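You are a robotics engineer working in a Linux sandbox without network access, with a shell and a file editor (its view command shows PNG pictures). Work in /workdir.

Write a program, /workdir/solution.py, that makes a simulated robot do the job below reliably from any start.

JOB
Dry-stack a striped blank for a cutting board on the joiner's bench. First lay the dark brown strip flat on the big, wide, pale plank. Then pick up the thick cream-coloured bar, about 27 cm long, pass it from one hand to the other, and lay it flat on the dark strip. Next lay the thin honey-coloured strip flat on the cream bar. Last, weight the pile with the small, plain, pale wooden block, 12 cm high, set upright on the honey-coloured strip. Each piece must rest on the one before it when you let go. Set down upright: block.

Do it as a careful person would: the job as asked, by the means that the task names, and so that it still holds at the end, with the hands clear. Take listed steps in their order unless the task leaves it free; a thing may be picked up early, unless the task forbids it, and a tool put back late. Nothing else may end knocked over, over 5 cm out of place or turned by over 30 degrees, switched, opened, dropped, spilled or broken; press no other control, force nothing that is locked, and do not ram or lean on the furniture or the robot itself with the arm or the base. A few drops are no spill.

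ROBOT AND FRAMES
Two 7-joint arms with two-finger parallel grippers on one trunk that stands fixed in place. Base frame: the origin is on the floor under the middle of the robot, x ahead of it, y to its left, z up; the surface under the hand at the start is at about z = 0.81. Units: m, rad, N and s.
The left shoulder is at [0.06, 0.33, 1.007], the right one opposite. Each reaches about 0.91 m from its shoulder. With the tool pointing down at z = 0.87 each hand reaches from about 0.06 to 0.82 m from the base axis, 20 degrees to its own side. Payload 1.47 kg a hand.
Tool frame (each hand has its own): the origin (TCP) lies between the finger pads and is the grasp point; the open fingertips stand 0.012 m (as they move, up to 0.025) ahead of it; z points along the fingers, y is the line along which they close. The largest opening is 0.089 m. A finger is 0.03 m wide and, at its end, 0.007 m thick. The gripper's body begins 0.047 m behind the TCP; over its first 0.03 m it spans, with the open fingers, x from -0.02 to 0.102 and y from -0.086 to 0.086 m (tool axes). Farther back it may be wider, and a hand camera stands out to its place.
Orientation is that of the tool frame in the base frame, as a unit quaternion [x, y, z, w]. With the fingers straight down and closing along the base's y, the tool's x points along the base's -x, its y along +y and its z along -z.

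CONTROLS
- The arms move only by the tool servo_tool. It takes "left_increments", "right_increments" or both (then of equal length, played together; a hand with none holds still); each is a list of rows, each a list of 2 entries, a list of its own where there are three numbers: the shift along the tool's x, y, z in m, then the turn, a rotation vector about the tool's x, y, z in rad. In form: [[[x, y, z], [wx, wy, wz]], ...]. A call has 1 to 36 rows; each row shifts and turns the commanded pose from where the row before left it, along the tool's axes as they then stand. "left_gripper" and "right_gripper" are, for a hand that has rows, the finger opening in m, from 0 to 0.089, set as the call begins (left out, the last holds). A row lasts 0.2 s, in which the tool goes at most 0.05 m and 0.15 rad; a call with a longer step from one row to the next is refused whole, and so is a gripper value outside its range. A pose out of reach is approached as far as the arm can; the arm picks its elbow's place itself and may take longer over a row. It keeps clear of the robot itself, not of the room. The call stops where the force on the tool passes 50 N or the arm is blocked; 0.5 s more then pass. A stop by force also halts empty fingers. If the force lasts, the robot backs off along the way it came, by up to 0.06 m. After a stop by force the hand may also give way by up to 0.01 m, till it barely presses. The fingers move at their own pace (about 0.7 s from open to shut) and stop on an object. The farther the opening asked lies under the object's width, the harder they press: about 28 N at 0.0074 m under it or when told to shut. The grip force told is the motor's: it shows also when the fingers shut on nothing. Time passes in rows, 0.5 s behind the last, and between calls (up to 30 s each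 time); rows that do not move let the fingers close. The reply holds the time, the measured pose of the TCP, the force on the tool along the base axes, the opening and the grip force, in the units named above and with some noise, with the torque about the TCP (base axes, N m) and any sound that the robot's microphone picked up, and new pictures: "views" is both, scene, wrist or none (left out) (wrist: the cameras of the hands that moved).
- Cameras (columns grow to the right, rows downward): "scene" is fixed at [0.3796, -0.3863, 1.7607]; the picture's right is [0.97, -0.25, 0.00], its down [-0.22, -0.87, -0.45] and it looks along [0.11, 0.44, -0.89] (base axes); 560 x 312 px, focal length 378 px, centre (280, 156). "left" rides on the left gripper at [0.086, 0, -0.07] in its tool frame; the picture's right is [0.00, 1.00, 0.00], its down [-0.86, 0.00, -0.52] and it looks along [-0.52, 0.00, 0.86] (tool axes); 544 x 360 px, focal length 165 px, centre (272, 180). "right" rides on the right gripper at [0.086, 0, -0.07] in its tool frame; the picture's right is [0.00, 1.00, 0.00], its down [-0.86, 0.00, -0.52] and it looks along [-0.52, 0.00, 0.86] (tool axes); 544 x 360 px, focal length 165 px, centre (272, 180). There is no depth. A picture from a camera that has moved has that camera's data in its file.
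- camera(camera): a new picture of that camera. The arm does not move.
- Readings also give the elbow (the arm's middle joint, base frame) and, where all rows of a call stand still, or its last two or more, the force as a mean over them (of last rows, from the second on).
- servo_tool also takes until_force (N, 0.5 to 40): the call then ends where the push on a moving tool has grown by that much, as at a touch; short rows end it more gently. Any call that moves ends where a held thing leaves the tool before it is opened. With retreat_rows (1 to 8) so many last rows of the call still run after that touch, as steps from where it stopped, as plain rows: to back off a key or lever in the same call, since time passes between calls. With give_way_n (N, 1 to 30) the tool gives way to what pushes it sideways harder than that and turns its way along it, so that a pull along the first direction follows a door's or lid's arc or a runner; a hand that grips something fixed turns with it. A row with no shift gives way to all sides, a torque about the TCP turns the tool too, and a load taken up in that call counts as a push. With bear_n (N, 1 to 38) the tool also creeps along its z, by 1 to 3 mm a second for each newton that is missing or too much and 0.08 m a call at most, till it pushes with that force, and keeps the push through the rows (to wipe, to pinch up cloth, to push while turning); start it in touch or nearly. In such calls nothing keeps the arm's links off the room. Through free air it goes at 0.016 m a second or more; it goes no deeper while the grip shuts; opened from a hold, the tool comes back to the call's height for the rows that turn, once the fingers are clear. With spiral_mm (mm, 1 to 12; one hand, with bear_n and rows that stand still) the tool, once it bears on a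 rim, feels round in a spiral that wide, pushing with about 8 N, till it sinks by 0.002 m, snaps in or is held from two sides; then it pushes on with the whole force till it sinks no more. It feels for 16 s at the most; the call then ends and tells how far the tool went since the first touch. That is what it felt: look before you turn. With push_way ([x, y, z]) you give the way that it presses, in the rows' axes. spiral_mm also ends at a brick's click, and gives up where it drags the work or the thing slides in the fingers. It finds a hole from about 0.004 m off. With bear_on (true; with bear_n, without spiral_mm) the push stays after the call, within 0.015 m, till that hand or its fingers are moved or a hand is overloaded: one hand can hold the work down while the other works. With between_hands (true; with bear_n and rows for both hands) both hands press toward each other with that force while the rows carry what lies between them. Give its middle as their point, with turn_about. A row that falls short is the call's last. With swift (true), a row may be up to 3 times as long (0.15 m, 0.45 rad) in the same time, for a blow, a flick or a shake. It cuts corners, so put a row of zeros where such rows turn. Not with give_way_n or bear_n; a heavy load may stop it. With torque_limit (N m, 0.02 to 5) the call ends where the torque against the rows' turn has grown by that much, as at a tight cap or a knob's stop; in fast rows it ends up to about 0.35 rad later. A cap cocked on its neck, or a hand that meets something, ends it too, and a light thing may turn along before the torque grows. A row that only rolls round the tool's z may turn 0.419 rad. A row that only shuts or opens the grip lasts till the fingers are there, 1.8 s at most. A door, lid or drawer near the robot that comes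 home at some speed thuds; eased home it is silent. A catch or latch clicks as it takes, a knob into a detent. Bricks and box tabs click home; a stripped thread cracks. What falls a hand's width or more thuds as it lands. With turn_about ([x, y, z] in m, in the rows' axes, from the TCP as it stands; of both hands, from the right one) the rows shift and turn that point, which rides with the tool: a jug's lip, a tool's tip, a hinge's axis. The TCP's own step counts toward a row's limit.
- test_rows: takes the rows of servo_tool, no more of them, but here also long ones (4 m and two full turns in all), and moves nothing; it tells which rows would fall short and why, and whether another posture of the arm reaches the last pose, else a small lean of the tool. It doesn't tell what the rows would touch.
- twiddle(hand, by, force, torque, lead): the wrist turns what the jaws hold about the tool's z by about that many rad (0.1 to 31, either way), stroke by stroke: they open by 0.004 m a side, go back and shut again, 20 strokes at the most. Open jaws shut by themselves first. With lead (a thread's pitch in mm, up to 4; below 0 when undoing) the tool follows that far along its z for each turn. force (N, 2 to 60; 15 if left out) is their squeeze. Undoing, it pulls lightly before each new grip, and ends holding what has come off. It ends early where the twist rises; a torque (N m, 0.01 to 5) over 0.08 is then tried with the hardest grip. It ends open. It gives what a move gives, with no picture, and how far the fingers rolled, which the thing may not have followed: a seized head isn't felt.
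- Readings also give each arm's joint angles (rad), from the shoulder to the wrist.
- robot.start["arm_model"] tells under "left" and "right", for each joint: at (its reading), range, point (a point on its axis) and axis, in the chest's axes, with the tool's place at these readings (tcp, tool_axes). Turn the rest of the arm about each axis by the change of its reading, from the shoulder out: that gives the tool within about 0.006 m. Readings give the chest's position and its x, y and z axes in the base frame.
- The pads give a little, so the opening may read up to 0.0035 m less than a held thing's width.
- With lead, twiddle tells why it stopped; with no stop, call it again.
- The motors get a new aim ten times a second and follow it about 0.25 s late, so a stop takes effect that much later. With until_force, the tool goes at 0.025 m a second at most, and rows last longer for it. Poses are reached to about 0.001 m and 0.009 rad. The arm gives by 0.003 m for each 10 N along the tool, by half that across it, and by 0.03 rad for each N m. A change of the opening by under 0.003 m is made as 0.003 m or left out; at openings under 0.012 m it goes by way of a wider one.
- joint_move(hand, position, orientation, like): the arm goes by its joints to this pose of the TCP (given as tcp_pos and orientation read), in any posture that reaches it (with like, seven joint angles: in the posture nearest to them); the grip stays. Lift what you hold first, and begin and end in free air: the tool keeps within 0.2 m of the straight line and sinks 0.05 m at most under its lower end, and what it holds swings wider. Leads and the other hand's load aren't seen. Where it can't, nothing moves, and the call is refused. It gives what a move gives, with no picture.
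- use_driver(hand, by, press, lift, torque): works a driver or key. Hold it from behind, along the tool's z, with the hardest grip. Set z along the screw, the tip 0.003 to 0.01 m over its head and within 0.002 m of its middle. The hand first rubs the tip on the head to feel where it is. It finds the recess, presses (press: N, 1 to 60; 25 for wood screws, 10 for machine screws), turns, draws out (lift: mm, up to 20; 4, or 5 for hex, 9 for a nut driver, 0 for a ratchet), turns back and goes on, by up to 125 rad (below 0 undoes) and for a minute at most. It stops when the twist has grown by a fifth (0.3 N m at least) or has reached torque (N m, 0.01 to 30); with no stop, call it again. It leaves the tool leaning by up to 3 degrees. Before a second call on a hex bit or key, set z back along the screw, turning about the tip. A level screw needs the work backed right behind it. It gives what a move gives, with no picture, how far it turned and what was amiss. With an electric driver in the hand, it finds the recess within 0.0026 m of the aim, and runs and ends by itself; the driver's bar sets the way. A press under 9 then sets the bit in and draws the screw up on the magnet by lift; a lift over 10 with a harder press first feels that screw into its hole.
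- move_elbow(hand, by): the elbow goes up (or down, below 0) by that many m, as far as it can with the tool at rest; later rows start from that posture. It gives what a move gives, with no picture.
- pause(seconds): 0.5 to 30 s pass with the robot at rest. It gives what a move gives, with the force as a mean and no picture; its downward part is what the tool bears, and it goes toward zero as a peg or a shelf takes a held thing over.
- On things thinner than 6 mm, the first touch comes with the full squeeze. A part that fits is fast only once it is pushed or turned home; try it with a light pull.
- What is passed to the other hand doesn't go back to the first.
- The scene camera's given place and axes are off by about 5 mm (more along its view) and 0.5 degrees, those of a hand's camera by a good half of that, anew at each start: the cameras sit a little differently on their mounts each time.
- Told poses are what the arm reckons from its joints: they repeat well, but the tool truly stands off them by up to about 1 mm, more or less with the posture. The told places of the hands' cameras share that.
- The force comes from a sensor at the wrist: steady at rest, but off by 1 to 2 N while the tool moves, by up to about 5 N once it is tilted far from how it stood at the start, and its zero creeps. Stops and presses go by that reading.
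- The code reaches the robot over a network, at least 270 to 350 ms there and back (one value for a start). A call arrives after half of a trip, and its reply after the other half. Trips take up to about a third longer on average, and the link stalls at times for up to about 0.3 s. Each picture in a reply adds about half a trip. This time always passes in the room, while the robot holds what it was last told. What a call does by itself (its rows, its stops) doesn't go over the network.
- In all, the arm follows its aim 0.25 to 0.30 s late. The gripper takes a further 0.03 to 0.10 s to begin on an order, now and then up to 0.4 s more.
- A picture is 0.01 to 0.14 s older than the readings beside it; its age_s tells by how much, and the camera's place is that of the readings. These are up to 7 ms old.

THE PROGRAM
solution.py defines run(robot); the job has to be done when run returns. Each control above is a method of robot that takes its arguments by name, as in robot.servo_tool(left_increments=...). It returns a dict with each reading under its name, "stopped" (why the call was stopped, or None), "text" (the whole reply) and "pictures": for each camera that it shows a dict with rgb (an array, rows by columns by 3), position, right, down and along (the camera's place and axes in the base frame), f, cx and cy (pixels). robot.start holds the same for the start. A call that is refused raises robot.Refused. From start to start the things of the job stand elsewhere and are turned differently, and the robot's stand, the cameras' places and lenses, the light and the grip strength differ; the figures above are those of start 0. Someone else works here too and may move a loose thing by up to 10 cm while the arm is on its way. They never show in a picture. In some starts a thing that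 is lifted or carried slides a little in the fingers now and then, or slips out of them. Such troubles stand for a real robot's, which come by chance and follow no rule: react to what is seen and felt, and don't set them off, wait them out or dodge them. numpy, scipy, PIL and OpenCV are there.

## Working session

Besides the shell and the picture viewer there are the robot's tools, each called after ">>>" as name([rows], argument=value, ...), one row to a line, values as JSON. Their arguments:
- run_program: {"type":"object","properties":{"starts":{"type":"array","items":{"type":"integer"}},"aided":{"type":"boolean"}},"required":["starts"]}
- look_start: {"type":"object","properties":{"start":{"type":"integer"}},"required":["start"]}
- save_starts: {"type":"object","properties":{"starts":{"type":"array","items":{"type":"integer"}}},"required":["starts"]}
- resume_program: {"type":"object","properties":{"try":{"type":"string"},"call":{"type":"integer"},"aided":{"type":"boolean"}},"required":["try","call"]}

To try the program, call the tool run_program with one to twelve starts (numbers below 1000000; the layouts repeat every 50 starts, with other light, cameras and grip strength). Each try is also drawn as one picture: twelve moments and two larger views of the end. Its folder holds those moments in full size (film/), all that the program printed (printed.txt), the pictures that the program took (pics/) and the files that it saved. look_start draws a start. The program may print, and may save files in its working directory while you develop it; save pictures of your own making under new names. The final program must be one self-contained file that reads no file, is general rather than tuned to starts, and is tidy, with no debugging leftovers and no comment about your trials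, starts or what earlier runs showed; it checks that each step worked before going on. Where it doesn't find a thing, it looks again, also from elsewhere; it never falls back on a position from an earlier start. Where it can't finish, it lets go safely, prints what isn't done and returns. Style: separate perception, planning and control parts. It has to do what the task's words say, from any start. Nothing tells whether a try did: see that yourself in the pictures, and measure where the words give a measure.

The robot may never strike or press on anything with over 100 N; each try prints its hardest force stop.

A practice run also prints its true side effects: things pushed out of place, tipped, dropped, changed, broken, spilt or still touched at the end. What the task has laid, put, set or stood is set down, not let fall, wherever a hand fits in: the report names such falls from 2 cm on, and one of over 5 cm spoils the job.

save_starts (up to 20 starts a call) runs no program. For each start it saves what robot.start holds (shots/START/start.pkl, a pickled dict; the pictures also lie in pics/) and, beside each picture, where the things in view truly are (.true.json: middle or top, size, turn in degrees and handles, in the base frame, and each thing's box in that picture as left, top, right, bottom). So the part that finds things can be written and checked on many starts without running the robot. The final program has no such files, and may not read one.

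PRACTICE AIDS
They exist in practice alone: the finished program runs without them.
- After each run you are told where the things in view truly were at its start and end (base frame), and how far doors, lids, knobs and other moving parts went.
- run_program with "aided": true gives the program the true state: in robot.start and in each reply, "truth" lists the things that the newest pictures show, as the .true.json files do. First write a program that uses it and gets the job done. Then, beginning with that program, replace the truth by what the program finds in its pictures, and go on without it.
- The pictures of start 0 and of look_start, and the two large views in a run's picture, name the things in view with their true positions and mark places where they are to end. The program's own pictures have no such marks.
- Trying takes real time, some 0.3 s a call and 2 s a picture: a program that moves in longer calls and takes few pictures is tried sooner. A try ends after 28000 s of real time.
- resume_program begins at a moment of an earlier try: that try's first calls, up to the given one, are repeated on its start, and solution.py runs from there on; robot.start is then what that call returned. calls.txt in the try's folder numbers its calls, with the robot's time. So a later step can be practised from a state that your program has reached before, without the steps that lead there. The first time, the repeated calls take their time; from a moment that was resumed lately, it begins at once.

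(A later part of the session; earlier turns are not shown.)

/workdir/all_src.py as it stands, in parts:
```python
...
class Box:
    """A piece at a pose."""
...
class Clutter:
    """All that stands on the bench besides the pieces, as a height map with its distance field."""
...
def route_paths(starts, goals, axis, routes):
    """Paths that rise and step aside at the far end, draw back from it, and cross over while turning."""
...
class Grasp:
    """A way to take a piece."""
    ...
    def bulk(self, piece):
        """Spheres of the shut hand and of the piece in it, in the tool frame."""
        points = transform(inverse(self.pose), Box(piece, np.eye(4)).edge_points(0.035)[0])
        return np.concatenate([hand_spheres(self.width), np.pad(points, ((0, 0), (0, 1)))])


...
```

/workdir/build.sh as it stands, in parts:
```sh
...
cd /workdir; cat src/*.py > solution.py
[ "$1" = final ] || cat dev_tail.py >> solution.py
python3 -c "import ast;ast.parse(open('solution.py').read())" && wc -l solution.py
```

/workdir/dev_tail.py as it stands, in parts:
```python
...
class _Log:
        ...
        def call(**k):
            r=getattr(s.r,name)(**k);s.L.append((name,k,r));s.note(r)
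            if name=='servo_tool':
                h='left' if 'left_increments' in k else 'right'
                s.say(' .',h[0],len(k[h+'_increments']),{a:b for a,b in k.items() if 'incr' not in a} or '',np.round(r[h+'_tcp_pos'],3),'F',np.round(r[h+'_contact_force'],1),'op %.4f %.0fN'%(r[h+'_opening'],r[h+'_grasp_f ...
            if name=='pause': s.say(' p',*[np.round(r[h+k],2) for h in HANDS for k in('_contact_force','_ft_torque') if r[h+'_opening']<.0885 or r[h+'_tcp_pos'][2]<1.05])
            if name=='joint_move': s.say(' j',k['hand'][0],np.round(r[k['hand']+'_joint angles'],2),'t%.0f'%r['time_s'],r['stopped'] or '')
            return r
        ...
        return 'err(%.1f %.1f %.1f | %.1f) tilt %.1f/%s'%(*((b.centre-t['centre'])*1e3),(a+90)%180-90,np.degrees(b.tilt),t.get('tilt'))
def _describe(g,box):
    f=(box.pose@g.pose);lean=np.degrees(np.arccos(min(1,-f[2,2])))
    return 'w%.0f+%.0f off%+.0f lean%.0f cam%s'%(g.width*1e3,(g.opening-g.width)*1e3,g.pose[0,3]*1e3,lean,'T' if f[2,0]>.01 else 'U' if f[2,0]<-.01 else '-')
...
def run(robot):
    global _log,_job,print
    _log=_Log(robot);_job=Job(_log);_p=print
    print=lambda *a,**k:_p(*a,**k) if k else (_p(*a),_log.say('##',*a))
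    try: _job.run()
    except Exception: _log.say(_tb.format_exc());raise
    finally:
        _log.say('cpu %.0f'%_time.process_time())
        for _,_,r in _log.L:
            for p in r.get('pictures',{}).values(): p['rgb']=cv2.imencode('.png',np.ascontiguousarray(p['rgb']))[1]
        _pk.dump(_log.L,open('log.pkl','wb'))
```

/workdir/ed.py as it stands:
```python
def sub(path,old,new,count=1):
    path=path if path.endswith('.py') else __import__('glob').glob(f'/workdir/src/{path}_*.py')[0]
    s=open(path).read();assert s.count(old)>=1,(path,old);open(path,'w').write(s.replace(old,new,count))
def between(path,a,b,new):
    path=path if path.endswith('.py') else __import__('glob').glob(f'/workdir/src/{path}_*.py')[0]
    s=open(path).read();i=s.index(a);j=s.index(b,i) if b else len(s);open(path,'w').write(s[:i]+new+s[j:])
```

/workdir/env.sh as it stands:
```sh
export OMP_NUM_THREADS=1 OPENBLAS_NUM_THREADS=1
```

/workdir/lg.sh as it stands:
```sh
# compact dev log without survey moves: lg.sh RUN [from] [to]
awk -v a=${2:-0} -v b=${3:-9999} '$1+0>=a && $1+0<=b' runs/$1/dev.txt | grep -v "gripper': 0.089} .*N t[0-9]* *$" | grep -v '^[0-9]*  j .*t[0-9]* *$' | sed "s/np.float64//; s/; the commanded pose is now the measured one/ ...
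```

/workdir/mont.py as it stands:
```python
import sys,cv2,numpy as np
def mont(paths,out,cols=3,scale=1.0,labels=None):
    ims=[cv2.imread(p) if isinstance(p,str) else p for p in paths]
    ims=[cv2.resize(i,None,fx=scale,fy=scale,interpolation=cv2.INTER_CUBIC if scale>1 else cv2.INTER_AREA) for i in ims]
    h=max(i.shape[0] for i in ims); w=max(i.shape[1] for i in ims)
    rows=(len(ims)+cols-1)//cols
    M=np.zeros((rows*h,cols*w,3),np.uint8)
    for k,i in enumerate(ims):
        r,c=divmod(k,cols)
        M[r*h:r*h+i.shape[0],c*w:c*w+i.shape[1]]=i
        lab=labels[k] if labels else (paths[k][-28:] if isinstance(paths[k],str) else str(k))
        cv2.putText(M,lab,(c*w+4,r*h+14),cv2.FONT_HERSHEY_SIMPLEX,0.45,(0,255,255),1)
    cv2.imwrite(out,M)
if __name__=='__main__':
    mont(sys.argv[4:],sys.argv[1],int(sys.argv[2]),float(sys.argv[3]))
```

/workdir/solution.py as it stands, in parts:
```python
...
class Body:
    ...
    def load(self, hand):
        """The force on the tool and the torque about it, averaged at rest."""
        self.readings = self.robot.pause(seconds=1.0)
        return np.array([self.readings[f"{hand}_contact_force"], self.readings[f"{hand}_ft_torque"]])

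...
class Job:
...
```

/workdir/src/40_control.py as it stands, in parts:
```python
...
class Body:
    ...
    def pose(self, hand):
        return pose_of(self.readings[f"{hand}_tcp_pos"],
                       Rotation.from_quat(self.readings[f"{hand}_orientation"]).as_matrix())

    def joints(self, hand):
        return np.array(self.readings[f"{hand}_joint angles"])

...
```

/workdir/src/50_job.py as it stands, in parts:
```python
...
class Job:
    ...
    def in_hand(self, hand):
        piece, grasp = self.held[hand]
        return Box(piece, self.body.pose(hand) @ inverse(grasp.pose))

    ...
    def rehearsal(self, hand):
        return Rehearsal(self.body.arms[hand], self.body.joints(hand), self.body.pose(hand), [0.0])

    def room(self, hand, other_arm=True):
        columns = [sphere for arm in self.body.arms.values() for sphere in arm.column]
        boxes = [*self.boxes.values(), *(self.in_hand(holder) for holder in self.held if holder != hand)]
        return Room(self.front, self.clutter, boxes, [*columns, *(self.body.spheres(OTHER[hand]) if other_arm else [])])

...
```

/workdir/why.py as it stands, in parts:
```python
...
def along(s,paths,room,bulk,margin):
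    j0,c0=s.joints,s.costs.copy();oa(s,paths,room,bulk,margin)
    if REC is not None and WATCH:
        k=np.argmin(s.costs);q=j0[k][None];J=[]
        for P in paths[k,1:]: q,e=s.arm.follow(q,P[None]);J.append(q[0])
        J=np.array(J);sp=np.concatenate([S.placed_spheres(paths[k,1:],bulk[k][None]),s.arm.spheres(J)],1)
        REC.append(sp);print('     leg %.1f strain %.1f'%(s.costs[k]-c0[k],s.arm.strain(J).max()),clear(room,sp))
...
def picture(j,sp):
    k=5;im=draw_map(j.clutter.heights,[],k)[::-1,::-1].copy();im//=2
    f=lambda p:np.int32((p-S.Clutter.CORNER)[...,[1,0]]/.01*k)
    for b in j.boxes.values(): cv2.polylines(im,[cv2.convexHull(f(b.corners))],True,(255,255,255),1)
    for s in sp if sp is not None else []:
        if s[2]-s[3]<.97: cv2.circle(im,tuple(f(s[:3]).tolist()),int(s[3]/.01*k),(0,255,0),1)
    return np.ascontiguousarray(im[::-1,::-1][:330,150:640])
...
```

```bash
cd /workdir && sh lg.sh 009_start14 28 270; cat v/why.txt
```

```text
28 find_pieces err(1.1 -1.7 0.0 | -0.1) e0.60 t0.94 s1.00 =0.60; err(0.2 -0.5 0.0 | -0.3) tilt 0.0/0 e0.37 t0.78 s1.00 =0.37; err(-0.8 -0.9 0.0 | 0.0) tilt 0.0/0 e0.43 t0.90 s1.00 =0.43; err
28 bench_front 0.291 [0.1s]
28 plan_pick dark strip left 1.7 w50+13 off+0 lean12 camU [10.3s]
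28 plan_pick dark strip right 1.3 w50+13 off+0 lean0 cam- [1.2s]
29 . r 19 [ 0.492 -0.16 0.956] F [-0.3 -0.1 0.3] op 0.0889 0N t83 
30 relocate dark strip 1v moved 1.7 err(-1.1 -1.6 0.0 | -0.1) e0.41 t0.71 s1.00 =0.41 [0.4s]
31 . r 1 {g: 0.063} [ 0.491 -0.159 0.955] F [-0.3 0. 0. ] op 0.0627 0N t85 
32 . r 8 [ 0.491 -0.162 0.89 ] F [-0.2 0. 0.2] op 0.0627 0N t88 
33 nudged dark strip moved 0.2 err(-0.9 -1.5 0.0 | -0.1) e0.44 t0.48 s0.84 =0.34 [0.0s]
34 . r 3 [ 0.49 -0.161 0.885] F [-0.1 -0.1 0.3] op 0.0627 0N t90 
35 . r 15 {'until_force': 5.0} [ 0.492 -0.162 0.836] F [-0.2 0.1 0.3] op 0.0627 0N t93 
36 p [-0.2 0. 0.2] [ 0. -0.03 0.01]
37 . r 1 {g: 0.035} [ 0.492 -0.162 0.836] F [0.4 0. 0.8] op 0.0499 26N t96 
38 . r 7 [ 0.492 -0.162 0.862] F [-0.2 0.1 -1.1] op 0.0499 26N t99 
39 check_grip right err(-1.1 -0.8 -2.2 | -0.1) tilt 0.1/0 e0.38 t0.34 s0.42 =0.22 [0.0s]
40 p [-0.2 0. -1.1] [ 0.01 -0.03 0. ]
40 plan_put 0.4 [0.2s]
41 . r 19 [0.391 0.183 0.888] F [-0.2 0. -0.9] op 0.0499 25N t106 
43 check_grip right err(0.7 -0.6 -1.9 | -0.2) tilt 0.1/0 e0.65 t0.64 s0.41 =0.55 [0.0s]
43 relocate plank 2v moved 4.2 err(-0.3 -0.6 0.0 | -0.8) e0.57 t0.85 s0.52 =0.57 [1.5s]
44 . r 9 [0.47 0.18 0.876] F [-0.1 0.1 -1. ] op 0.0499 26N t112 
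45 check_grip right err(0.2 -0.9 -1.9 | 0.3) tilt 0.2/0 e0.68 t0.61 s0.42 =0.57 [0.0s]
46 . r 4 [0.469 0.182 0.87 ] F [-0.4 -0.3 -1. ] op 0.0499 26N t114 
47 . r 22 {'until_force': 5.0} [0.47 0.182 0.856] F [ 0. -0.5 1. ] op 0.0499 27N t118 stopped in row 17 (right hand): TOUCH; the commanded pose now lies on the row's line, as far along as th
48 . r 1 {g: 0.063} [0.47 0.182 0.856] F [-0.2 0.2 0.1] op 0.0631 0N t119 
49 . r 13 [0.469 0.182 0.976] F [-0.2 0. 0.1] op 0.0631 0N t123 
54 relocate plank 3v moved 3.1 err(0.9 -1.6 0.0 | -0.3) e0.59 t0.92 s0.83 =0.59 [1.9s]
54 relocate dark strip 3v moved 0.8 err(0.9 -1.5 0.0 | -0.5) e0.55 t0.84 s1.00 =0.55 [0.8s]
54 ## The dark strip is laid.
54 plan_pick cream bar left 2.1 w60+29 off+35 lean24 camU [3.0s]
54 plan_pick cream bar right 2.3 w60+29 off+65 lean12 camU [4.8s]
55 . l 26 [ 0.442 -0.252 0.947] F [-0.1 -0.6 0. ] op 0.0889 0N t147 
56 relocate cream bar 1v moved 2.8 err(1.7 -2.1 0.0 | 0.0) e0.49 t0.62 s1.00 =0.45 [0.6s]
58 . l 8 [ 0.47 -0.258 0.888] F [ 0.2 -0.4 0.1] op 0.0889 0N t152 
59 nudged cream bar moved 0.3 err(1.9 -2.0 0.0 | 0.1) e0.42 t0.48 s1.00 =0.33 [0.0s]
60 . l 3 [ 0.472 -0.258 0.884] F [ 0.4 -0.2 -0.1] op 0.0889 0N t154 
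61 . l 15 {'until_force': 5.0} [ 0.492 -0.263 0.836] F [ 0.4 -0.4 0.1] op 0.0889 0N t158 
62 p [ 0.3 -0.4 0.1] [0.05 0.05 0.02]
63 . l 1 {g: 0.045} [ 0.493 -0.262 0.837] F [ 0.8 -0.6 -0.1] op 0.0601 26N t161 
64 . l 7 [ 0.492 -0.262 0.863] F [ 0.2 -0.1 -2.8] op 0.0601 26N t163 
65 check_grip left err(1.6 -0.5 0.4 | 0.1) tilt 0.1/0 e0.23 t0.28 s0.66 =0.13 [0.0s]
66 p [ 0.2 0. -2.8] [ 0.01 0.09 -0.02]
66 ## Setback: the cream bar was not caught where it should be.
67 . l 13 {'until_force': 5.0} [ 0.493 -0.262 0.837] F [ 0.1 0.1 -1.6] op 0.0601 26N t169 stopped in row 13 (left hand): TOUCH; the commanded pose now lies on the row's line, as far along as
69 . l 13 [ 0.444 -0.253 0.946] F [ 0.1 -0.1 -0.1] op 0.0884 0N t174 
101 relocate plank 12v moved 1.2 err(1.2 -2.0 0.0 | -0.1) e0.58 t0.93 s1.00 =0.58 [2.7s]
101 relocate dark strip 12v moved 0.5 err(0.6 -1.0 0.0 | -0.5) e0.51 t0.76 s1.00 =0.51 [1.3s]
101 relocate plank 12v moved 0.0 err(1.2 -2.0 0.0 | -0.1) e0.58 t0.93 s1.00 =0.58 [2.6s]
101 relocate block 12v moved 0.2 err(0.7 -1.1 0.0 | 0.4) e0.35 t0.95 s1.00 =0.35 [1.0s]
101 relocate honey strip 12v moved 0.3 err(-0.6 -1.6 0.0 | 0.2) e0.41 t0.91 s1.00 =0.41 [1.2s]
101 relocate cream bar 12v moved 2.5 err(-0.2 -0.6 0.0 | 0.2) e0.42 t0.89 s1.00 =0.42 [1.3s]
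101 plan_pick cream bar left 2.3 w60+29 off+35 lean24 camU [2.5s]
101 plan_pick cream bar right 2.3 w60+29 off+35 lean24 camU [2.9s]
102 . l 27 [ 0.447 -0.253 0.944] F [ 0.2 -0.5 0.1] op 0.0884 0N t257 
103 relocate cream bar 1v moved 2.8 err(2.1 -2.1 0.0 | 0.1) e0.47 t0.59 s1.00 =0.42 [0.4s]
105 . l 8 [ 0.471 -0.26 0.888] F [ 0. -0.4 0. ] op 0.0884 0N t262 
106 nudged cream bar moved 0.5 err(2.5 -2.0 0.0 | 0.2) e0.40 t0.51 s1.00 =0.32 [0.0s]
107 . l 3 [ 0.472 -0.261 0.884] F [ 0.1 -0.6 0.1] op 0.0884 0N t264 
108 . l 15 {'until_force': 5.0} [ 0.494 -0.265 0.838] F [ 0.1 -0.4 0.2] op 0.0884 0N t267 
109 p [ 0.1 -0.4 0.3] [0.04 0.02 0.02]
110 . l 1 {g: 0.045} [ 0.494 -0.265 0.838] F [0.6 0.2 1.1] op 0.0601 26N t271 
111 . l 7 [ 0.494 -0.265 0.864] F [-0.2 -0.4 -2.5] op 0.0601 26N t273 
112 check_grip left err(4.5 -3.1 1.1 | 0.2) tilt 0.8/0 e0.29 t0.29 s0.80 =0.17 [0.0s]
113 p [-0.2 -0.5 -2.5] [0.07 0.05 0.02]
113 plan_put 0.7 [0.2s]
114 . l 29 [0.45 0.019 0.896] F [ 0. -0.3 -2.5] op 0.0601 26N t282 
115 . l 29 [0.393 0.22 0.9 ] F [-0.3 -0.8 -2.5] op 0.0601 26N t289 
117 check_grip left err(-2.7 -6.1 2.3 | -0.3) tilt 0.3/0 e0.37 t0.69 s0.80 =0.36 [0.0s]
117 plan_pick cream bar right 1.2 w60+29 off-20 lean24 camU [1.5s]
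118 . r 30 [0.387 0.112 1.011] F [ 0.8 -0.1 0.5] op 0.0889 0N t298 
120 check_grip left err(-1.2 -6.3 2.4 | 0.2) tilt 1.6/0 e0.33 t0.64 s0.78 =0.31 [0.0s]
122 . r 8 [0.392 0.138 0.952] F [0.7 0.1 0.9] op 0.0889 0N t303 
124 check_grip left err(-0.9 -5.0 2.4 | 0.2) tilt 2.9/0 e0.28 t0.65 s0.78 =0.27 [0.0s]
125 . r 3 [0.394 0.142 0.949] F [1.2 0.2 0.6] op 0.0889 0N t306 
126 . r 15 {'until_force': 5.0} [0.392 0.162 0.902] F [ 0.7 -0.1 0.6] op 0.0889 0N t309 
127 p [-0.1 -0.5 -3.1] [ 0.09 0. -0.01] [ 0.7 -0.1 0.7] [-0.04 0.08 0.06]
128 . r 1 {g: 0.045} [0.392 0.162 0.902] F [ 1.1 -0.2 0.7] op 0.0605 26N t313 
130 . l 13 [0.395 0.269 1.009] F [ 0.1 -0.6 -0.4] op 0.0884 0N t317 
132 plan_put 0.2 [0.1s]
133 . r 3 [0.391 0.162 0.902] F [ 0.7 -0.1 0.5] op 0.0605 26N t327 
135 check_grip right err(-2.4 -21.4 1.8 | 1.0) tilt 1.1/2 e0.54 t0.66 s0.58 =0.52 [0.0s]
135 relocate plank 2v moved 4.4 err(-0.7 -0.5 0.0 | -0.8) e0.56 t0.86 s0.49 =0.56 [1.6s]
135 relocate dark strip 2v moved 48.4 err(-3.4 -49.2 0.0 | -0.1) e0.72 t0.26 s0.26 =0.31 [0.6s]
135 plan_put 0.2 [0.1s]
136 . r 4 [0.388 0.131 0.902] F [ 0.7 -0.1 0.5] op 0.0605 26N t332 
138 check_grip right err(-2.8 -36.3 2.7 | 1.5) tilt 0.6/3 e0.46 t0.70 s0.53 =0.46 [0.0s]
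138 relocate plank 2v moved 1.0 err(0.1 -0.5 0.0 | -0.6) e0.58 t0.89 s0.51 =0.58 [1.6s]
138 relocate dark strip 2v moved 0.3 err(-3.0 -49.3 0.0 | -0.1) e0.72 t0.24 s0.26 =0.29 [0.4s]
139 . r 9 [0.469 0.143 0.889] F [0.5 0. 0.2] op 0.0605 26N t338 
140 check_grip right err(-2.4 -21.7 1.5 | 1.3) tilt 0.8/3 e0.41 t0.72 s0.59 =0.41 [0.0s]
141 . r 5 [0.468 0.13 0.886] F [ 0.7 -0.1 0.4] op 0.0605 26N t341 
142 . r 23 {'until_force': 5.0} [0.468 0.13 0.874] F [1.2 0.1 0.9] op 0.0605 26N t345 stopped in row 15 (right hand): TOUCH; the commanded pose now lies on the row's line, as far along as th
144 . r 13 [0.466 0.081 0.984] F [0.8 0. 0.3] op 0.0889 0N t349 
149 relocate plank 3v moved 2.3 err(0.5 -1.6 0.0 | -0.3) e0.59 t0.85 s0.91 =0.59 [1.6s]
149 relocate cream bar 3v moved 22.0 err(1.0 -0.8 0.0 | -0.5) e0.37 t0.84 s1.00 =0.37 [0.5s]
149 ## The cream bar is laid.
149 plan_pick honey strip left 19.6 w50+34 off+0 lean34 camT [1.7s]
149 plan_pick honey strip right 4.1 w50+21 off+50 lean44 camT [3.2s]
150 . r 20 [ 0.702 -0.102 0.883] F [ 1.9 -0.2 0.9] op 0.0889 0N t372 
151 relocate honey strip 1v moved 1.3 err(0.6 -1.4 0.0 | -0.2) e0.58 t0.74 s0.64 =0.58 [0.3s]
152 . r 1 {g: 0.07100000000000001} [ 0.701 -0.102 0.883] F [ 1.6 -0.3 0.9] op 0.0708 0N t374 
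153 . r 3 [ 0.703 -0.1 0.879] F [ 1.9 -0.3 0.8] op 0.0708 0N t375 
154 nudged honey strip moved 0.3 err(0.9 -1.4 0.0 | -0.1) e0.59 t0.73 s0.64 =0.59 [0.0s]
155 . r 3 [ 0.703 -0.096 0.875] F [ 1.8 -0.3 0.7] op 0.0708 0N t377 
156 . r 15 {'until_force': 5.0} [ 0.703 -0.062 0.84 ] F [ 1.9 -0.2 0.9] op 0.0708 0N t381 
157 p [ 0. -0.4 -0.6] [ 0.05 -0.02 0. ] [ 1.9 -0.3 0.8] [-0.07 0.2 0.22]
158 . r 1 {g: 0.035} [ 0.703 -0.062 0.84 ] F [2.5 0. 1. ] op 0.0499 26N t384 
159 . r 7 [ 0.703 -0.062 0.866] F [ 1.8 -0.3 -0.5] op 0.0499 26N t387 
160 check_grip right err(0.7 -2.0 -1.6 | 0.0) tilt 0.9/0 e0.55 t0.41 s0.26 =0.30 [0.0s]
161 p [-0.1 -0.3 -0.6] [ 0.04 -0.03 0. ] [ 1.8 -0.3 -0.6] [0.01 0.17 0.2 ]
161 plan_put 9.8 [0.1s]
162 . r 21 [ 0.44 -0.256 0.865] F [ 4.2 0. -0.5] op 0.0504 26N t394 
163 . r 21 [0.397 0.21 0.926] F [ 1.8 -0.5 -0.6] op 0.0504 25N t399 
165 check_grip right err(-0.3 -6.3 -6.9 | -1.8) tilt 7.3/2 e0.55 t0.39 s0.27 =0.29 [0.0s]
165 relocate plank 2v moved 2.0 err(-1.1 -2.6 0.0 | -0.4) e0.52 t0.91 s0.48 =0.51 [1.4s]
165 relocate cream bar 2v moved 35.7 err(-1.0 -1.5 0.0 | -1.0) e0.37 t0.94 s0.42 =0.34 [0.4s]
165 ## Setback: the pile is not as it was.
166 . r 26 {'until_force': 5.0} [0.398 0.211 0.859] F [ 2. -0.4 0.3] op 0.0504 26N t408 stopped in row 26 (right hand): TOUCH; the commanded pose now lies on the row's line, as far along as 
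167 . r 1 {g: 0.07100000000000001} [0.397 0.211 0.859] F [1.2 0. 0.5] op 0.0713 0N t409 
168 . r 8 [0.395 0.17 0.903] F [ 1.7 -0.2 0.5] op 0.0715 0N t412 
200 relocate plank 12v moved 2.6 err(1.3 -2.0 0.0 | -0.1) e0.57 t0.83 s0.93 =0.57 [6.2s]
200 relocate cream bar 12v moved 8.2 err(0.9 -2.8 0.0 | -0.5) e0.47 t0.93 s1.00 =0.47 [2.5s]
200 relocate plank 12v moved 0.0 err(1.3 -2.0 0.0 | -0.1) e0.57 t0.83 s0.93 =0.57 [6.0s]
200 relocate dark strip 12v moved 30.6 err(0.6 -18.8 0.0 | -0.3) e0.25 t0.50 s0.47 =0.19 [2.7s]
200 relocate plank 12v moved 0.0 err(1.3 -2.0 0.0 | -0.1) e0.57 t0.83 s0.93 =0.57 [5.8s]
200 relocate block 12v moved 0.1 err(0.7 -1.0 0.0 | 0.5) e0.36 t0.95 s1.00 =0.36 [2.3s]
200 relocate honey strip 12v moved 5.3 err(1.0 -1.9 0.0 | 0.3) e0.50 t0.70 s1.00 =0.50 [2.5s]
200 relocate cream bar 12v moved 0.0 err(0.8 -2.7 0.0 | -0.5) e0.47 t0.93 s1.00 =0.47 [2.7s]
200 plan_pick cream bar right 1.0 w60+29 off+0 lean12 camT [2.7s]
201 . r 19 [0.475 0.164 0.987] F [ 0.4 -0.2 -0.1] op 0.0884 0N t507 
202 relocate cream bar 1v moved 0.7 err(1.5 -2.9 0.0 | -0.5) e0.45 t0.96 s1.00 =0.45 [0.8s]
204 . r 8 [0.477 0.177 0.924] F [0.5 0.1 0.1] op 0.0884 0N t512 
205 nudged cream bar moved 0.6 err(1.0 -2.9 0.0 | -0.6) e0.44 t0.93 s0.77 =0.44 [0.0s]
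206 . r 3 [0.477 0.177 0.919] F [ 0.6 -0.1 0.2] op 0.0884 0N t514 
207 . r 15 {'until_force': 5.0} [0.478 0.189 0.871] F [0.2 0. 0.2] op 0.0884 0N t518 
208 p [ 0. -0.1 0.2] [ 0.01 0. -0.01] [ 0.3 -0.1 0.1] [0.01 0.02 0.03]
209 . r 1 {g: 0.045} [0.477 0.189 0.871] F [0.1 0.4 0.1] op 0.0601 25N t521 
210 . r 7 [0.477 0.188 0.897] F [ 0.4 -0.1 -2.4] op 0.0601 26N t523 
211 check_grip right err(0.2 -2.2 0.2 | -0.6) tilt 0.4/0 e0.59 t0.69 s0.30 =0.47 [0.0s]
212 p [-0.1 -0.1 0.2] [ 0.01 -0.02 -0.01] [ 0.3 -0.2 -2.4] [0.02 0.03 0.02]
212 plan_put 0.2 [0.3s]
213 . r 6 [0.551 0.162 0.9 ] F [ 0.5 -0.1 -2.4] op 0.0601 26N t528 
215 check_grip right err(0.7 -0.9 -0.0 | -0.3) tilt 0.3/0 e0.49 t0.75 s0.49 =0.48 [0.1s]
215 relocate plank 2v moved 2.1 err(1.7 -0.2 0.0 | -0.3) e0.60 t0.89 s0.42 =0.55 [2.9s]
215 relocate dark strip 2v moved 17.7 err(1.6 -1.1 0.0 | -0.4) e0.50 t0.71 s0.59 =0.50 [1.2s]
216 . r 9 [0.472 0.18 0.888] F [ 0.3 0. -2.3] op 0.0601 26N t536 
217 check_grip right err(0.6 -0.7 1.3 | -0.3) tilt 0.4/0 e0.60 t0.73 s0.30 =0.48 [0.0s]
218 . r 4 [0.472 0.18 0.882] F [ 0.4 0. -2.4] op 0.0601 26N t539 
219 . r 23 {'until_force': 5.0} [0.472 0.18 0.871] F [ 0.4 0.1 -1.7] op 0.0601 25N t542 stopped in row 14 (right hand): TOUCH; the commanded pose now lies on the row's line, as far along as 
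221 . r 13 [0.471 0.153 0.988] F [0.4 0. 0.1] op 0.0884 0N t548 
226 relocate plank 3v moved 1.3 err(1.0 -1.3 0.0 | -0.3) e0.60 t0.91 s0.77 =0.60 [3.2s]
226 relocate cream bar 3v moved 1.2 err(0.8 -2.0 0.0 | -0.3) e0.45 t0.95 s1.00 =0.45 [1.1s]
226 ## The cream bar is laid.
226 plan_pick honey strip left 3.8 w50+8 off-20 lean12 camU [29.0s]
226 plan_pick honey strip right 3.8 w50+8 off-20 lean12 camT [18.4s]
227 . l 16 [0.396 0.114 0.975] F [ 0.2 -0.2 0.5] op 0.0884 0N t589 
228 relocate honey strip 1v moved 3.8 err(2.7 1.5 0.0 | 0.4) e0.52 t0.79 s1.00 =0.52 [0.6s]
229 . l 1 {g: 0.058} [0.396 0.115 0.975] F [ 0.2 -0.1 0.5] op 0.0576 0N t592 
230 . l 8 [0.398 0.133 0.912] F [ 0.4 -0.1 0.6] op 0.0576 0N t594 
231 nudged honey strip moved 0.2 err(2.6 1.3 0.0 | 0.3) e0.52 t0.79 s1.00 =0.52 [0.0s]
232 . l 3 [0.398 0.132 0.906] F [ 0.1 -0.1 0.3] op 0.0576 0N t596 
233 . l 15 {'until_force': 5.0} [0.398 0.138 0.879] F [0. 0.4 1.4] op 0.0576 0N t599 stopped in row 10 (left hand): TOUCH; the commanded pose now lies on the row's line, as far along as the 
234 . l 11 [0.396 0.114 0.975] F [0.3 0.1 0.4] op 0.0576 0N t602 
234 ## Setback: the left hand touched something on its way to the honey strip.
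266 relocate plank 12v moved 1.1 err(1.3 -1.9 0.0 | -0.1) e0.56 t0.90 s1.00 =0.56 [4.2s]
266 relocate cream bar 12v moved 0.7 err(0.7 -2.7 0.0 | -0.1) e0.48 t0.93 s1.00 =0.48 [1.9s]
266 relocate plank 12v moved 0.0 err(1.3 -1.9 0.0 | -0.1) e0.56 t0.90 s1.00 =0.56 [2.8s]
266 relocate block 12v moved 0.0 err(0.7 -1.0 0.0 | 0.5) e0.35 t0.95 s1.00 =0.35 [1.2s]
266 relocate honey strip 12v moved 3.6 err(1.2 -1.9 0.0 | 0.2) e0.50 t0.70 s1.00 =0.50 [1.5s]
266 plan_pick honey strip left 4.0 w50+8 off-20 lean12 camU [16.9s]
266 plan_pick honey strip right 4.0 w50+8 off-20 lean12 camT [8.7s]
267 . l 16 [0.395 0.115 0.973] F [0.6 0. 0.1] op 0.0884 0N t696 
268 relocate honey strip 1v moved 3.3 err(2.5 1.1 0.0 | 0.4) e0.53 t0.82 s1.00 =0.53 [0.4s]
269 . l 1 {g: 0.058} [0.395 0.115 0.973] F [0.5 0.2 0. ] op 0.0576 0N t698 
270 . l 8 [0.398 0.132 0.912] F [ 0.3 -0.1 0.3] op 0.0576 0N t701 
25b left 60.0 None
25b right 60.0 None
38o left 60.0 None
38o right 26.0 w50+13 off-35 lean44 hd92 camT own 1.4
     leg 6.1 strain 0.2 rack 6(s44) clut -21(s25)
     leg 5.9 strain 0.0 rack 7(s44) clut -21(s25)
     leg 7.4 strain 0.0 clut -21(s24) honey 7(s1)
     leg 7.1 strain 0.0 clut -21(s19)
     leg 3.5 strain 0.2 clut -11(s24)
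     leg 2.2 strain 0.2 clut -3(s2)
     leg 0.9 strain 0.8 
     leg 1.0 strain 1.0 
     leg 0.6 strain 0.5 
     leg 0.1 strain 0.0 
     leg 0.1 strain 0.0 
     leg 0.1 strain 0.0 
     leg 0.6 strain 0.4 
     leg 0.7 strain 0.7 
     leg 0.8 strain 0.7 
     leg 1.1 strain 0.7 
     leg 0.0 strain 0.0 
     leg 0.1 strain 0.0 
     leg 0.1 strain 0.0 
     leg 0.6 strain 0.3 
     leg 0.7 strain 0.7 
     leg 0.7 strain 0.7 
     leg 0.9 strain 0.6 
38b left 60.0 None
38b right 60.0 None
10b left 20.4 w40+13 off-12 lean66 hd-89 camT own 0.9
     leg 3.6 strain 0.0 rack 4(s44) clut -12(s31)
     leg 2.1 strain 0.0 rack 7(s44) clut -3(s25)
     leg 6.5 strain 0.0 clut -21(s25) block 6(s18)
     leg 7.4 strain 0.0 clut -21(s25)
     leg 4.5 strain 0.0 rack 1(s80) clut -17(s25)
     leg 3.2 strain 0.0 rack 0(s80) clut -11(s24)
     leg 0.1 strain 0.0 
     leg 0.0 strain 0.0 
     leg 0.1 strain 0.0 
10b right 21.1 w40+34 off+12 lean66 hd91 camU own 2.1
     leg 1.2 strain 0.0 clut 7(s28)
     leg 7.4 strain 1.0 clut -21(s24)
     leg 8.4 strain 1.0 clut -21(s24)
     leg 7.0 strain 1.2 rack 5(s80) clut -21(s24)
     leg 1.9 strain 0.0 rack 5(s80) clut -3(s11)
     leg 0.1 strain 0.0 
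     leg 0.0 strain 0.0 
     leg 0.1 strain 0.0 
     leg 0.1 strain 0.0 
     leg 0.1 strain 0.0 
     leg 0.1 strain 0.0 
     leg 0.6 strain 0.4 
     leg 0.7 strain 0.7 
     leg 0.8 strain 0.7 
     leg 1.1 strain 0.7 
     leg 0.1 strain 0.0 
     leg 0.1 strain 0.0 
     leg 0.1 strain 0.0 
     leg 0.6 strain 0.4 
     leg 0.7 strain 0.7 
     leg 0.8 strain 0.7 
     leg 1.0 strain 0.6 
26b left 25.8 w40+34 off-12 lean66 hd-87 camU own 2.5
     leg 11.9 strain 0.0 clut -35(s29) honey 4(s28)
     leg 11.7 strain 0.0 clut -35(s29)
     leg 8.1 strain 0.0 clut -25(s29)
     leg 2.7 strain 0.0 clut -9(s30)
     leg 5.1 strain 0.0 rack 6(s80) clut -19(s28)
     leg 0.4 strain 0.0 
     leg 0.1 strain 0.0 
     leg 0.0 strain 0.0 
     leg 0.0 strain 0.0 
26b right 60.0 None
1b left 7.4 w40+34 off+13 lean54 hd-65 camT own 0.5
     leg 0.5 strain 0.0 
     leg 3.0 strain 0.0 clut -10(s31)
     leg 2.6 strain 0.0 clut -8(s31)
     leg 0.6 strain 0.0 rack 8(s34)
     leg 0.1 strain 0.0 
     leg 0.0 strain 0.0 
     leg 0.1 strain 0.0 
1b right 60.0 None
```

View /workdir/runs/009_start14/film.png

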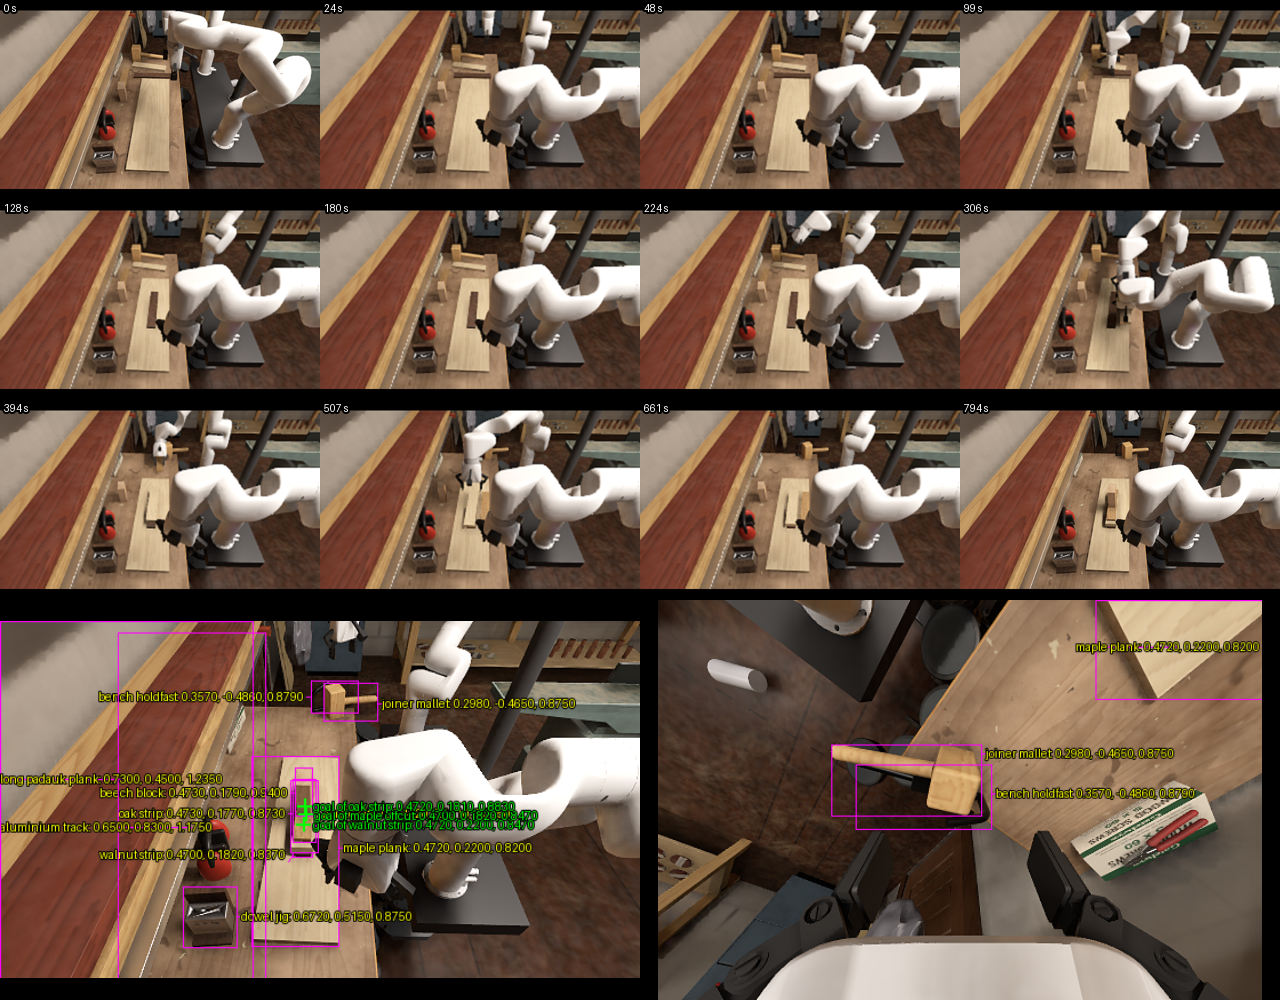

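```bash
cd /workdir && . ./env.sh; cat > snap.py <<'E'
"""Replay a logged run with its own solution.py and store plain snapshots of the job at every planning call."""
import sys,types,pickle,numpy as np,cv2,os
def make(run):
    src=open(f'/workdir/runs/{run}/solution.py').read().split('# ---- development logging')[0]
    m=types.ModuleType('R');sys.modules['R']=m;exec(src,m.__dict__)
    L=pickle.load(open(f'/workdir/runs/{run}/log.pkl','rb'))
    for _,_,r in L:
        for p in r.get('pictures',{}).values(): p['rgb']=cv2.imdecode(p['rgb'],1)
    class Rob:
        class Refused(Exception): pass
        start=L[0][2];i=0
        def __getattr__(s,n):
            def f(**k):
                s.i+=1;assert L[s.i][0]==n,(s.i,n);return L[s.i][2]
            return f
    r=Rob();j=m.Job(r);out=[]
    def wrap(name):
        old=getattr(m,name)
        def new(*a,**k):
            out.append(dict(i=r.i,fn=name,boxes={p.name:b.pose for p,b in j.boxes.items()},held={h:(p.name,g.__dict__) for h,(p,g) in j.held.items()},laid=[p.name for p in j.laid],front=j.front,H=np.array(j.clutter.heights)));return old(*a,**k)
        setattr(m,name,new)
    for n in('plan_pick','plan_put'): wrap(n)
    try: j.run()
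    except (AssertionError,IndexError) as e: print('ended',e)
    pickle.dump(out,open(f'/workdir/runs/{run}/snap.pkl','wb'))
if __name__=='__main__': make(sys.argv[1])
E
python3 - <<'E'
from ed import *
sub('dev_tail.py','def _describe','''_SN=[]
def _snap(name):
    old=globals()[name]
    def new(*a,**k):
        j=_job;_SN.append(dict(i=len(_log.L)-1,fn=name,boxes={p.name:b.pose for p,b in j.boxes.items()},held={h:(p.name,dict(g.__dict__)) for h,(p,g) in j.held.items()},laid=[p.name for p in j.laid],front=j.front,H=np.float32(j.clutter.heights)));return old(*a,**k)
    globals()[name]=new
_snap('plan_pick');_snap('plan_put')
def _describe''')
sub('dev_tail.py',"        _pk.dump(_log.L","        _pk.dump(_SN,open('snap.pkl','wb'))\n        _pk.dump(_log.L")
E
time python3 snap.py 009_start14; python3 - <<'E'
import pickle,numpy as np
L=pickle.load(open('/workdir/runs/009_start14/log.pkl','rb'));last={}
for i,(n,k,r) in enumerate(L[:170]):
    for t in r.get('truth') or []:
        if i>112 and t['name'] in('maple offcut','walnut strip') and last.get(t['name'])!=t['centre']: print(i,t['name'],t['centre'],t['yaw'],t.get('tilt'),r.get('right_tcp_pos'),r.get('left_tcp_pos'))
        last[t['name']]=t['centre']
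E
```

```text
The dark strip is laid.
Setback: the cream bar was not caught where it should be.
The cream bar is laid.
Setback: the pile is not as it was.
The cream bar is laid.
Setback: the left hand touched something on its way to the honey strip.
The honey strip is laid.
The block is laid.
114 maple offcut [0.437, 0.048, 0.88] -65.0 0 [0.3599, -0.3798, 1.0999] [0.4497, 0.0194, 0.8964]
115 maple offcut [0.392, 0.187, 0.883] 89.0 0 [0.3599, -0.3797, 1.0999] [0.3926, 0.2195, 0.9002]
129 maple offcut [0.392, 0.187, 0.882] 89.0 1 [0.3919, 0.1616, 0.9007] [0.3927, 0.2194, 0.9002]
131 maple offcut [0.391, 0.187, 0.882] 89.0 1 [0.3918, 0.1616, 0.9007] [0.3603, 0.5603, 1.0987]
132 maple offcut [0.392, 0.187, 0.882] 89.0 1 [0.3918, 0.1615, 0.9007] [0.3601, 0.5603, 1.1001]
133 maple offcut [0.392, 0.188, 0.883] 88.0 2 [0.3913, 0.1623, 0.9016] [0.3601, 0.5605, 1.1004]
136 maple offcut [0.389, 0.156, 0.883] 88.0 3 [0.3882, 0.1307, 0.902] [0.3601, 0.5604, 1.1004]
139 maple offcut [0.471, 0.168, 0.869] 87.0 3 [0.4693, 0.143, 0.8886] [0.36, 0.5605, 1.1004]
141 maple offcut [0.469, 0.155, 0.867] 88.0 3 [0.4678, 0.13, 0.8858] [0.3601, 0.5605, 1.1003]
142 maple offcut [0.469, 0.156, 0.856] 88.0 2 [0.4679, 0.1301, 0.8742] [0.36, 0.5605, 1.1004]
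143 maple offcut [0.469, 0.156, 0.855] 88.0 0 [0.4681, 0.1292, 0.8743] [0.36, 0.5605, 1.1004]
163 maple offcut [0.47, 0.192, 0.855] 86.0 0 [0.3971, 0.2099, 0.9255] [0.36, 0.5605, 1.1004]
167 maple offcut [0.475, 0.191, 0.855] 87.0 0 [0.3971, 0.2113, 0.859] [0.36, 0.5605, 1.1004]
168 maple offcut [0.476, 0.191, 0.855] 87.0 0 [0.3946, 0.1699, 0.9027] [0.36, 0.5604, 1.1004]
real	4m22.909s
user	4m20.306s
sys	0m2.305s
```

```bash
cd /workdir && . ./env.sh; cat > st.py <<'E'
"""A Job restored from a snapshot of a run."""
from why import *
import why
P={p.name:p for p in S.PILE}
def restore(run,i,last=False):
    L=pickle.load(open(f'runs/{run}/log.pkl','rb'));sn=[s for s in pickle.load(open(f'runs/{run}/snap.pkl','rb')) if s['i']==i][0]
    class R: start=L[0][2]
    j=S.Job(R());j.body.readings=[r for n,k,r in L[:i+1] if n!='camera'][-1]
    j.boxes={P[n]:S.Box(P[n],x) for n,x in sn['boxes'].items()};j.held={h:(P[n],S.Grasp(**g)) for h,(n,g) in sn['held'].items()}
    j.laid=[P[n] for n in sn['laid']];j.front=sn['front'];j.clutter=S.Clutter(sn['H']);return j
E
cat > t1.py <<'E'
from st import *
j=restore('009_start14',161);h='right';piece,g=j.held[h];room=j.room(h);print(j.body.joints(h),j.body.pose(h))
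spots=j.spots(j.in_hand(h));S.HOPELESS=99
for sp in spots:
  print('spot',sp.beside[:3,3])
  for rt in [(np.inf,0,0,0),(np.inf,.03,0,0),(.47,0,0,0),(.47,.03,0,0),(.54,.03,-.05,0),(.44,0,-.2,0)]:
    r=j.rehearsal(h);path=S.route_paths(r.poses,(sp.beside@g.pose)[None],g.pose[None,2,:3],np.array([rt]));why.WATCH=True;print(rt,end='');r.along(path,room,g.bulk(piece)[None],.018)
    if r.costs[0]>60: break
mont([picture(j,None)],'v/a.png',1,1.5)
E
python3 t1.py
```

```text
[ 2.8  -0.99 -2.31  1.36  0.12  0.84 -1.49] [[ 0.    1.    0.    0.7 ]
 [ 0.72 -0.    0.7  -0.06]
 [ 0.7  -0.   -0.72  0.87]
 [ 0.    0.    0.    1.  ]]
spot [0.39 0.16 0.9 ]
(inf, 0, 0, 0)     leg 102.7 strain 106.1 block -10(s41)
spot [0.55 0.15 0.9 ]
(inf, 0, 0, 0)     leg 102.5 strain 107.0 block -23(s7)
spot [0.39 0.16 0.9 ]
(inf, 0, 0, 0)     leg 110.1 strain 171.3 rack -50(s89) clut -5(s35) block -19(s49) cream -0(s41)
spot [0.55 0.15 0.9 ]
(inf, 0, 0, 0)     leg 154.8 strain 208.6 bench -44(s89) rack -50(s89) clut -17(s35) block -22(s19) own -51(s88)
```

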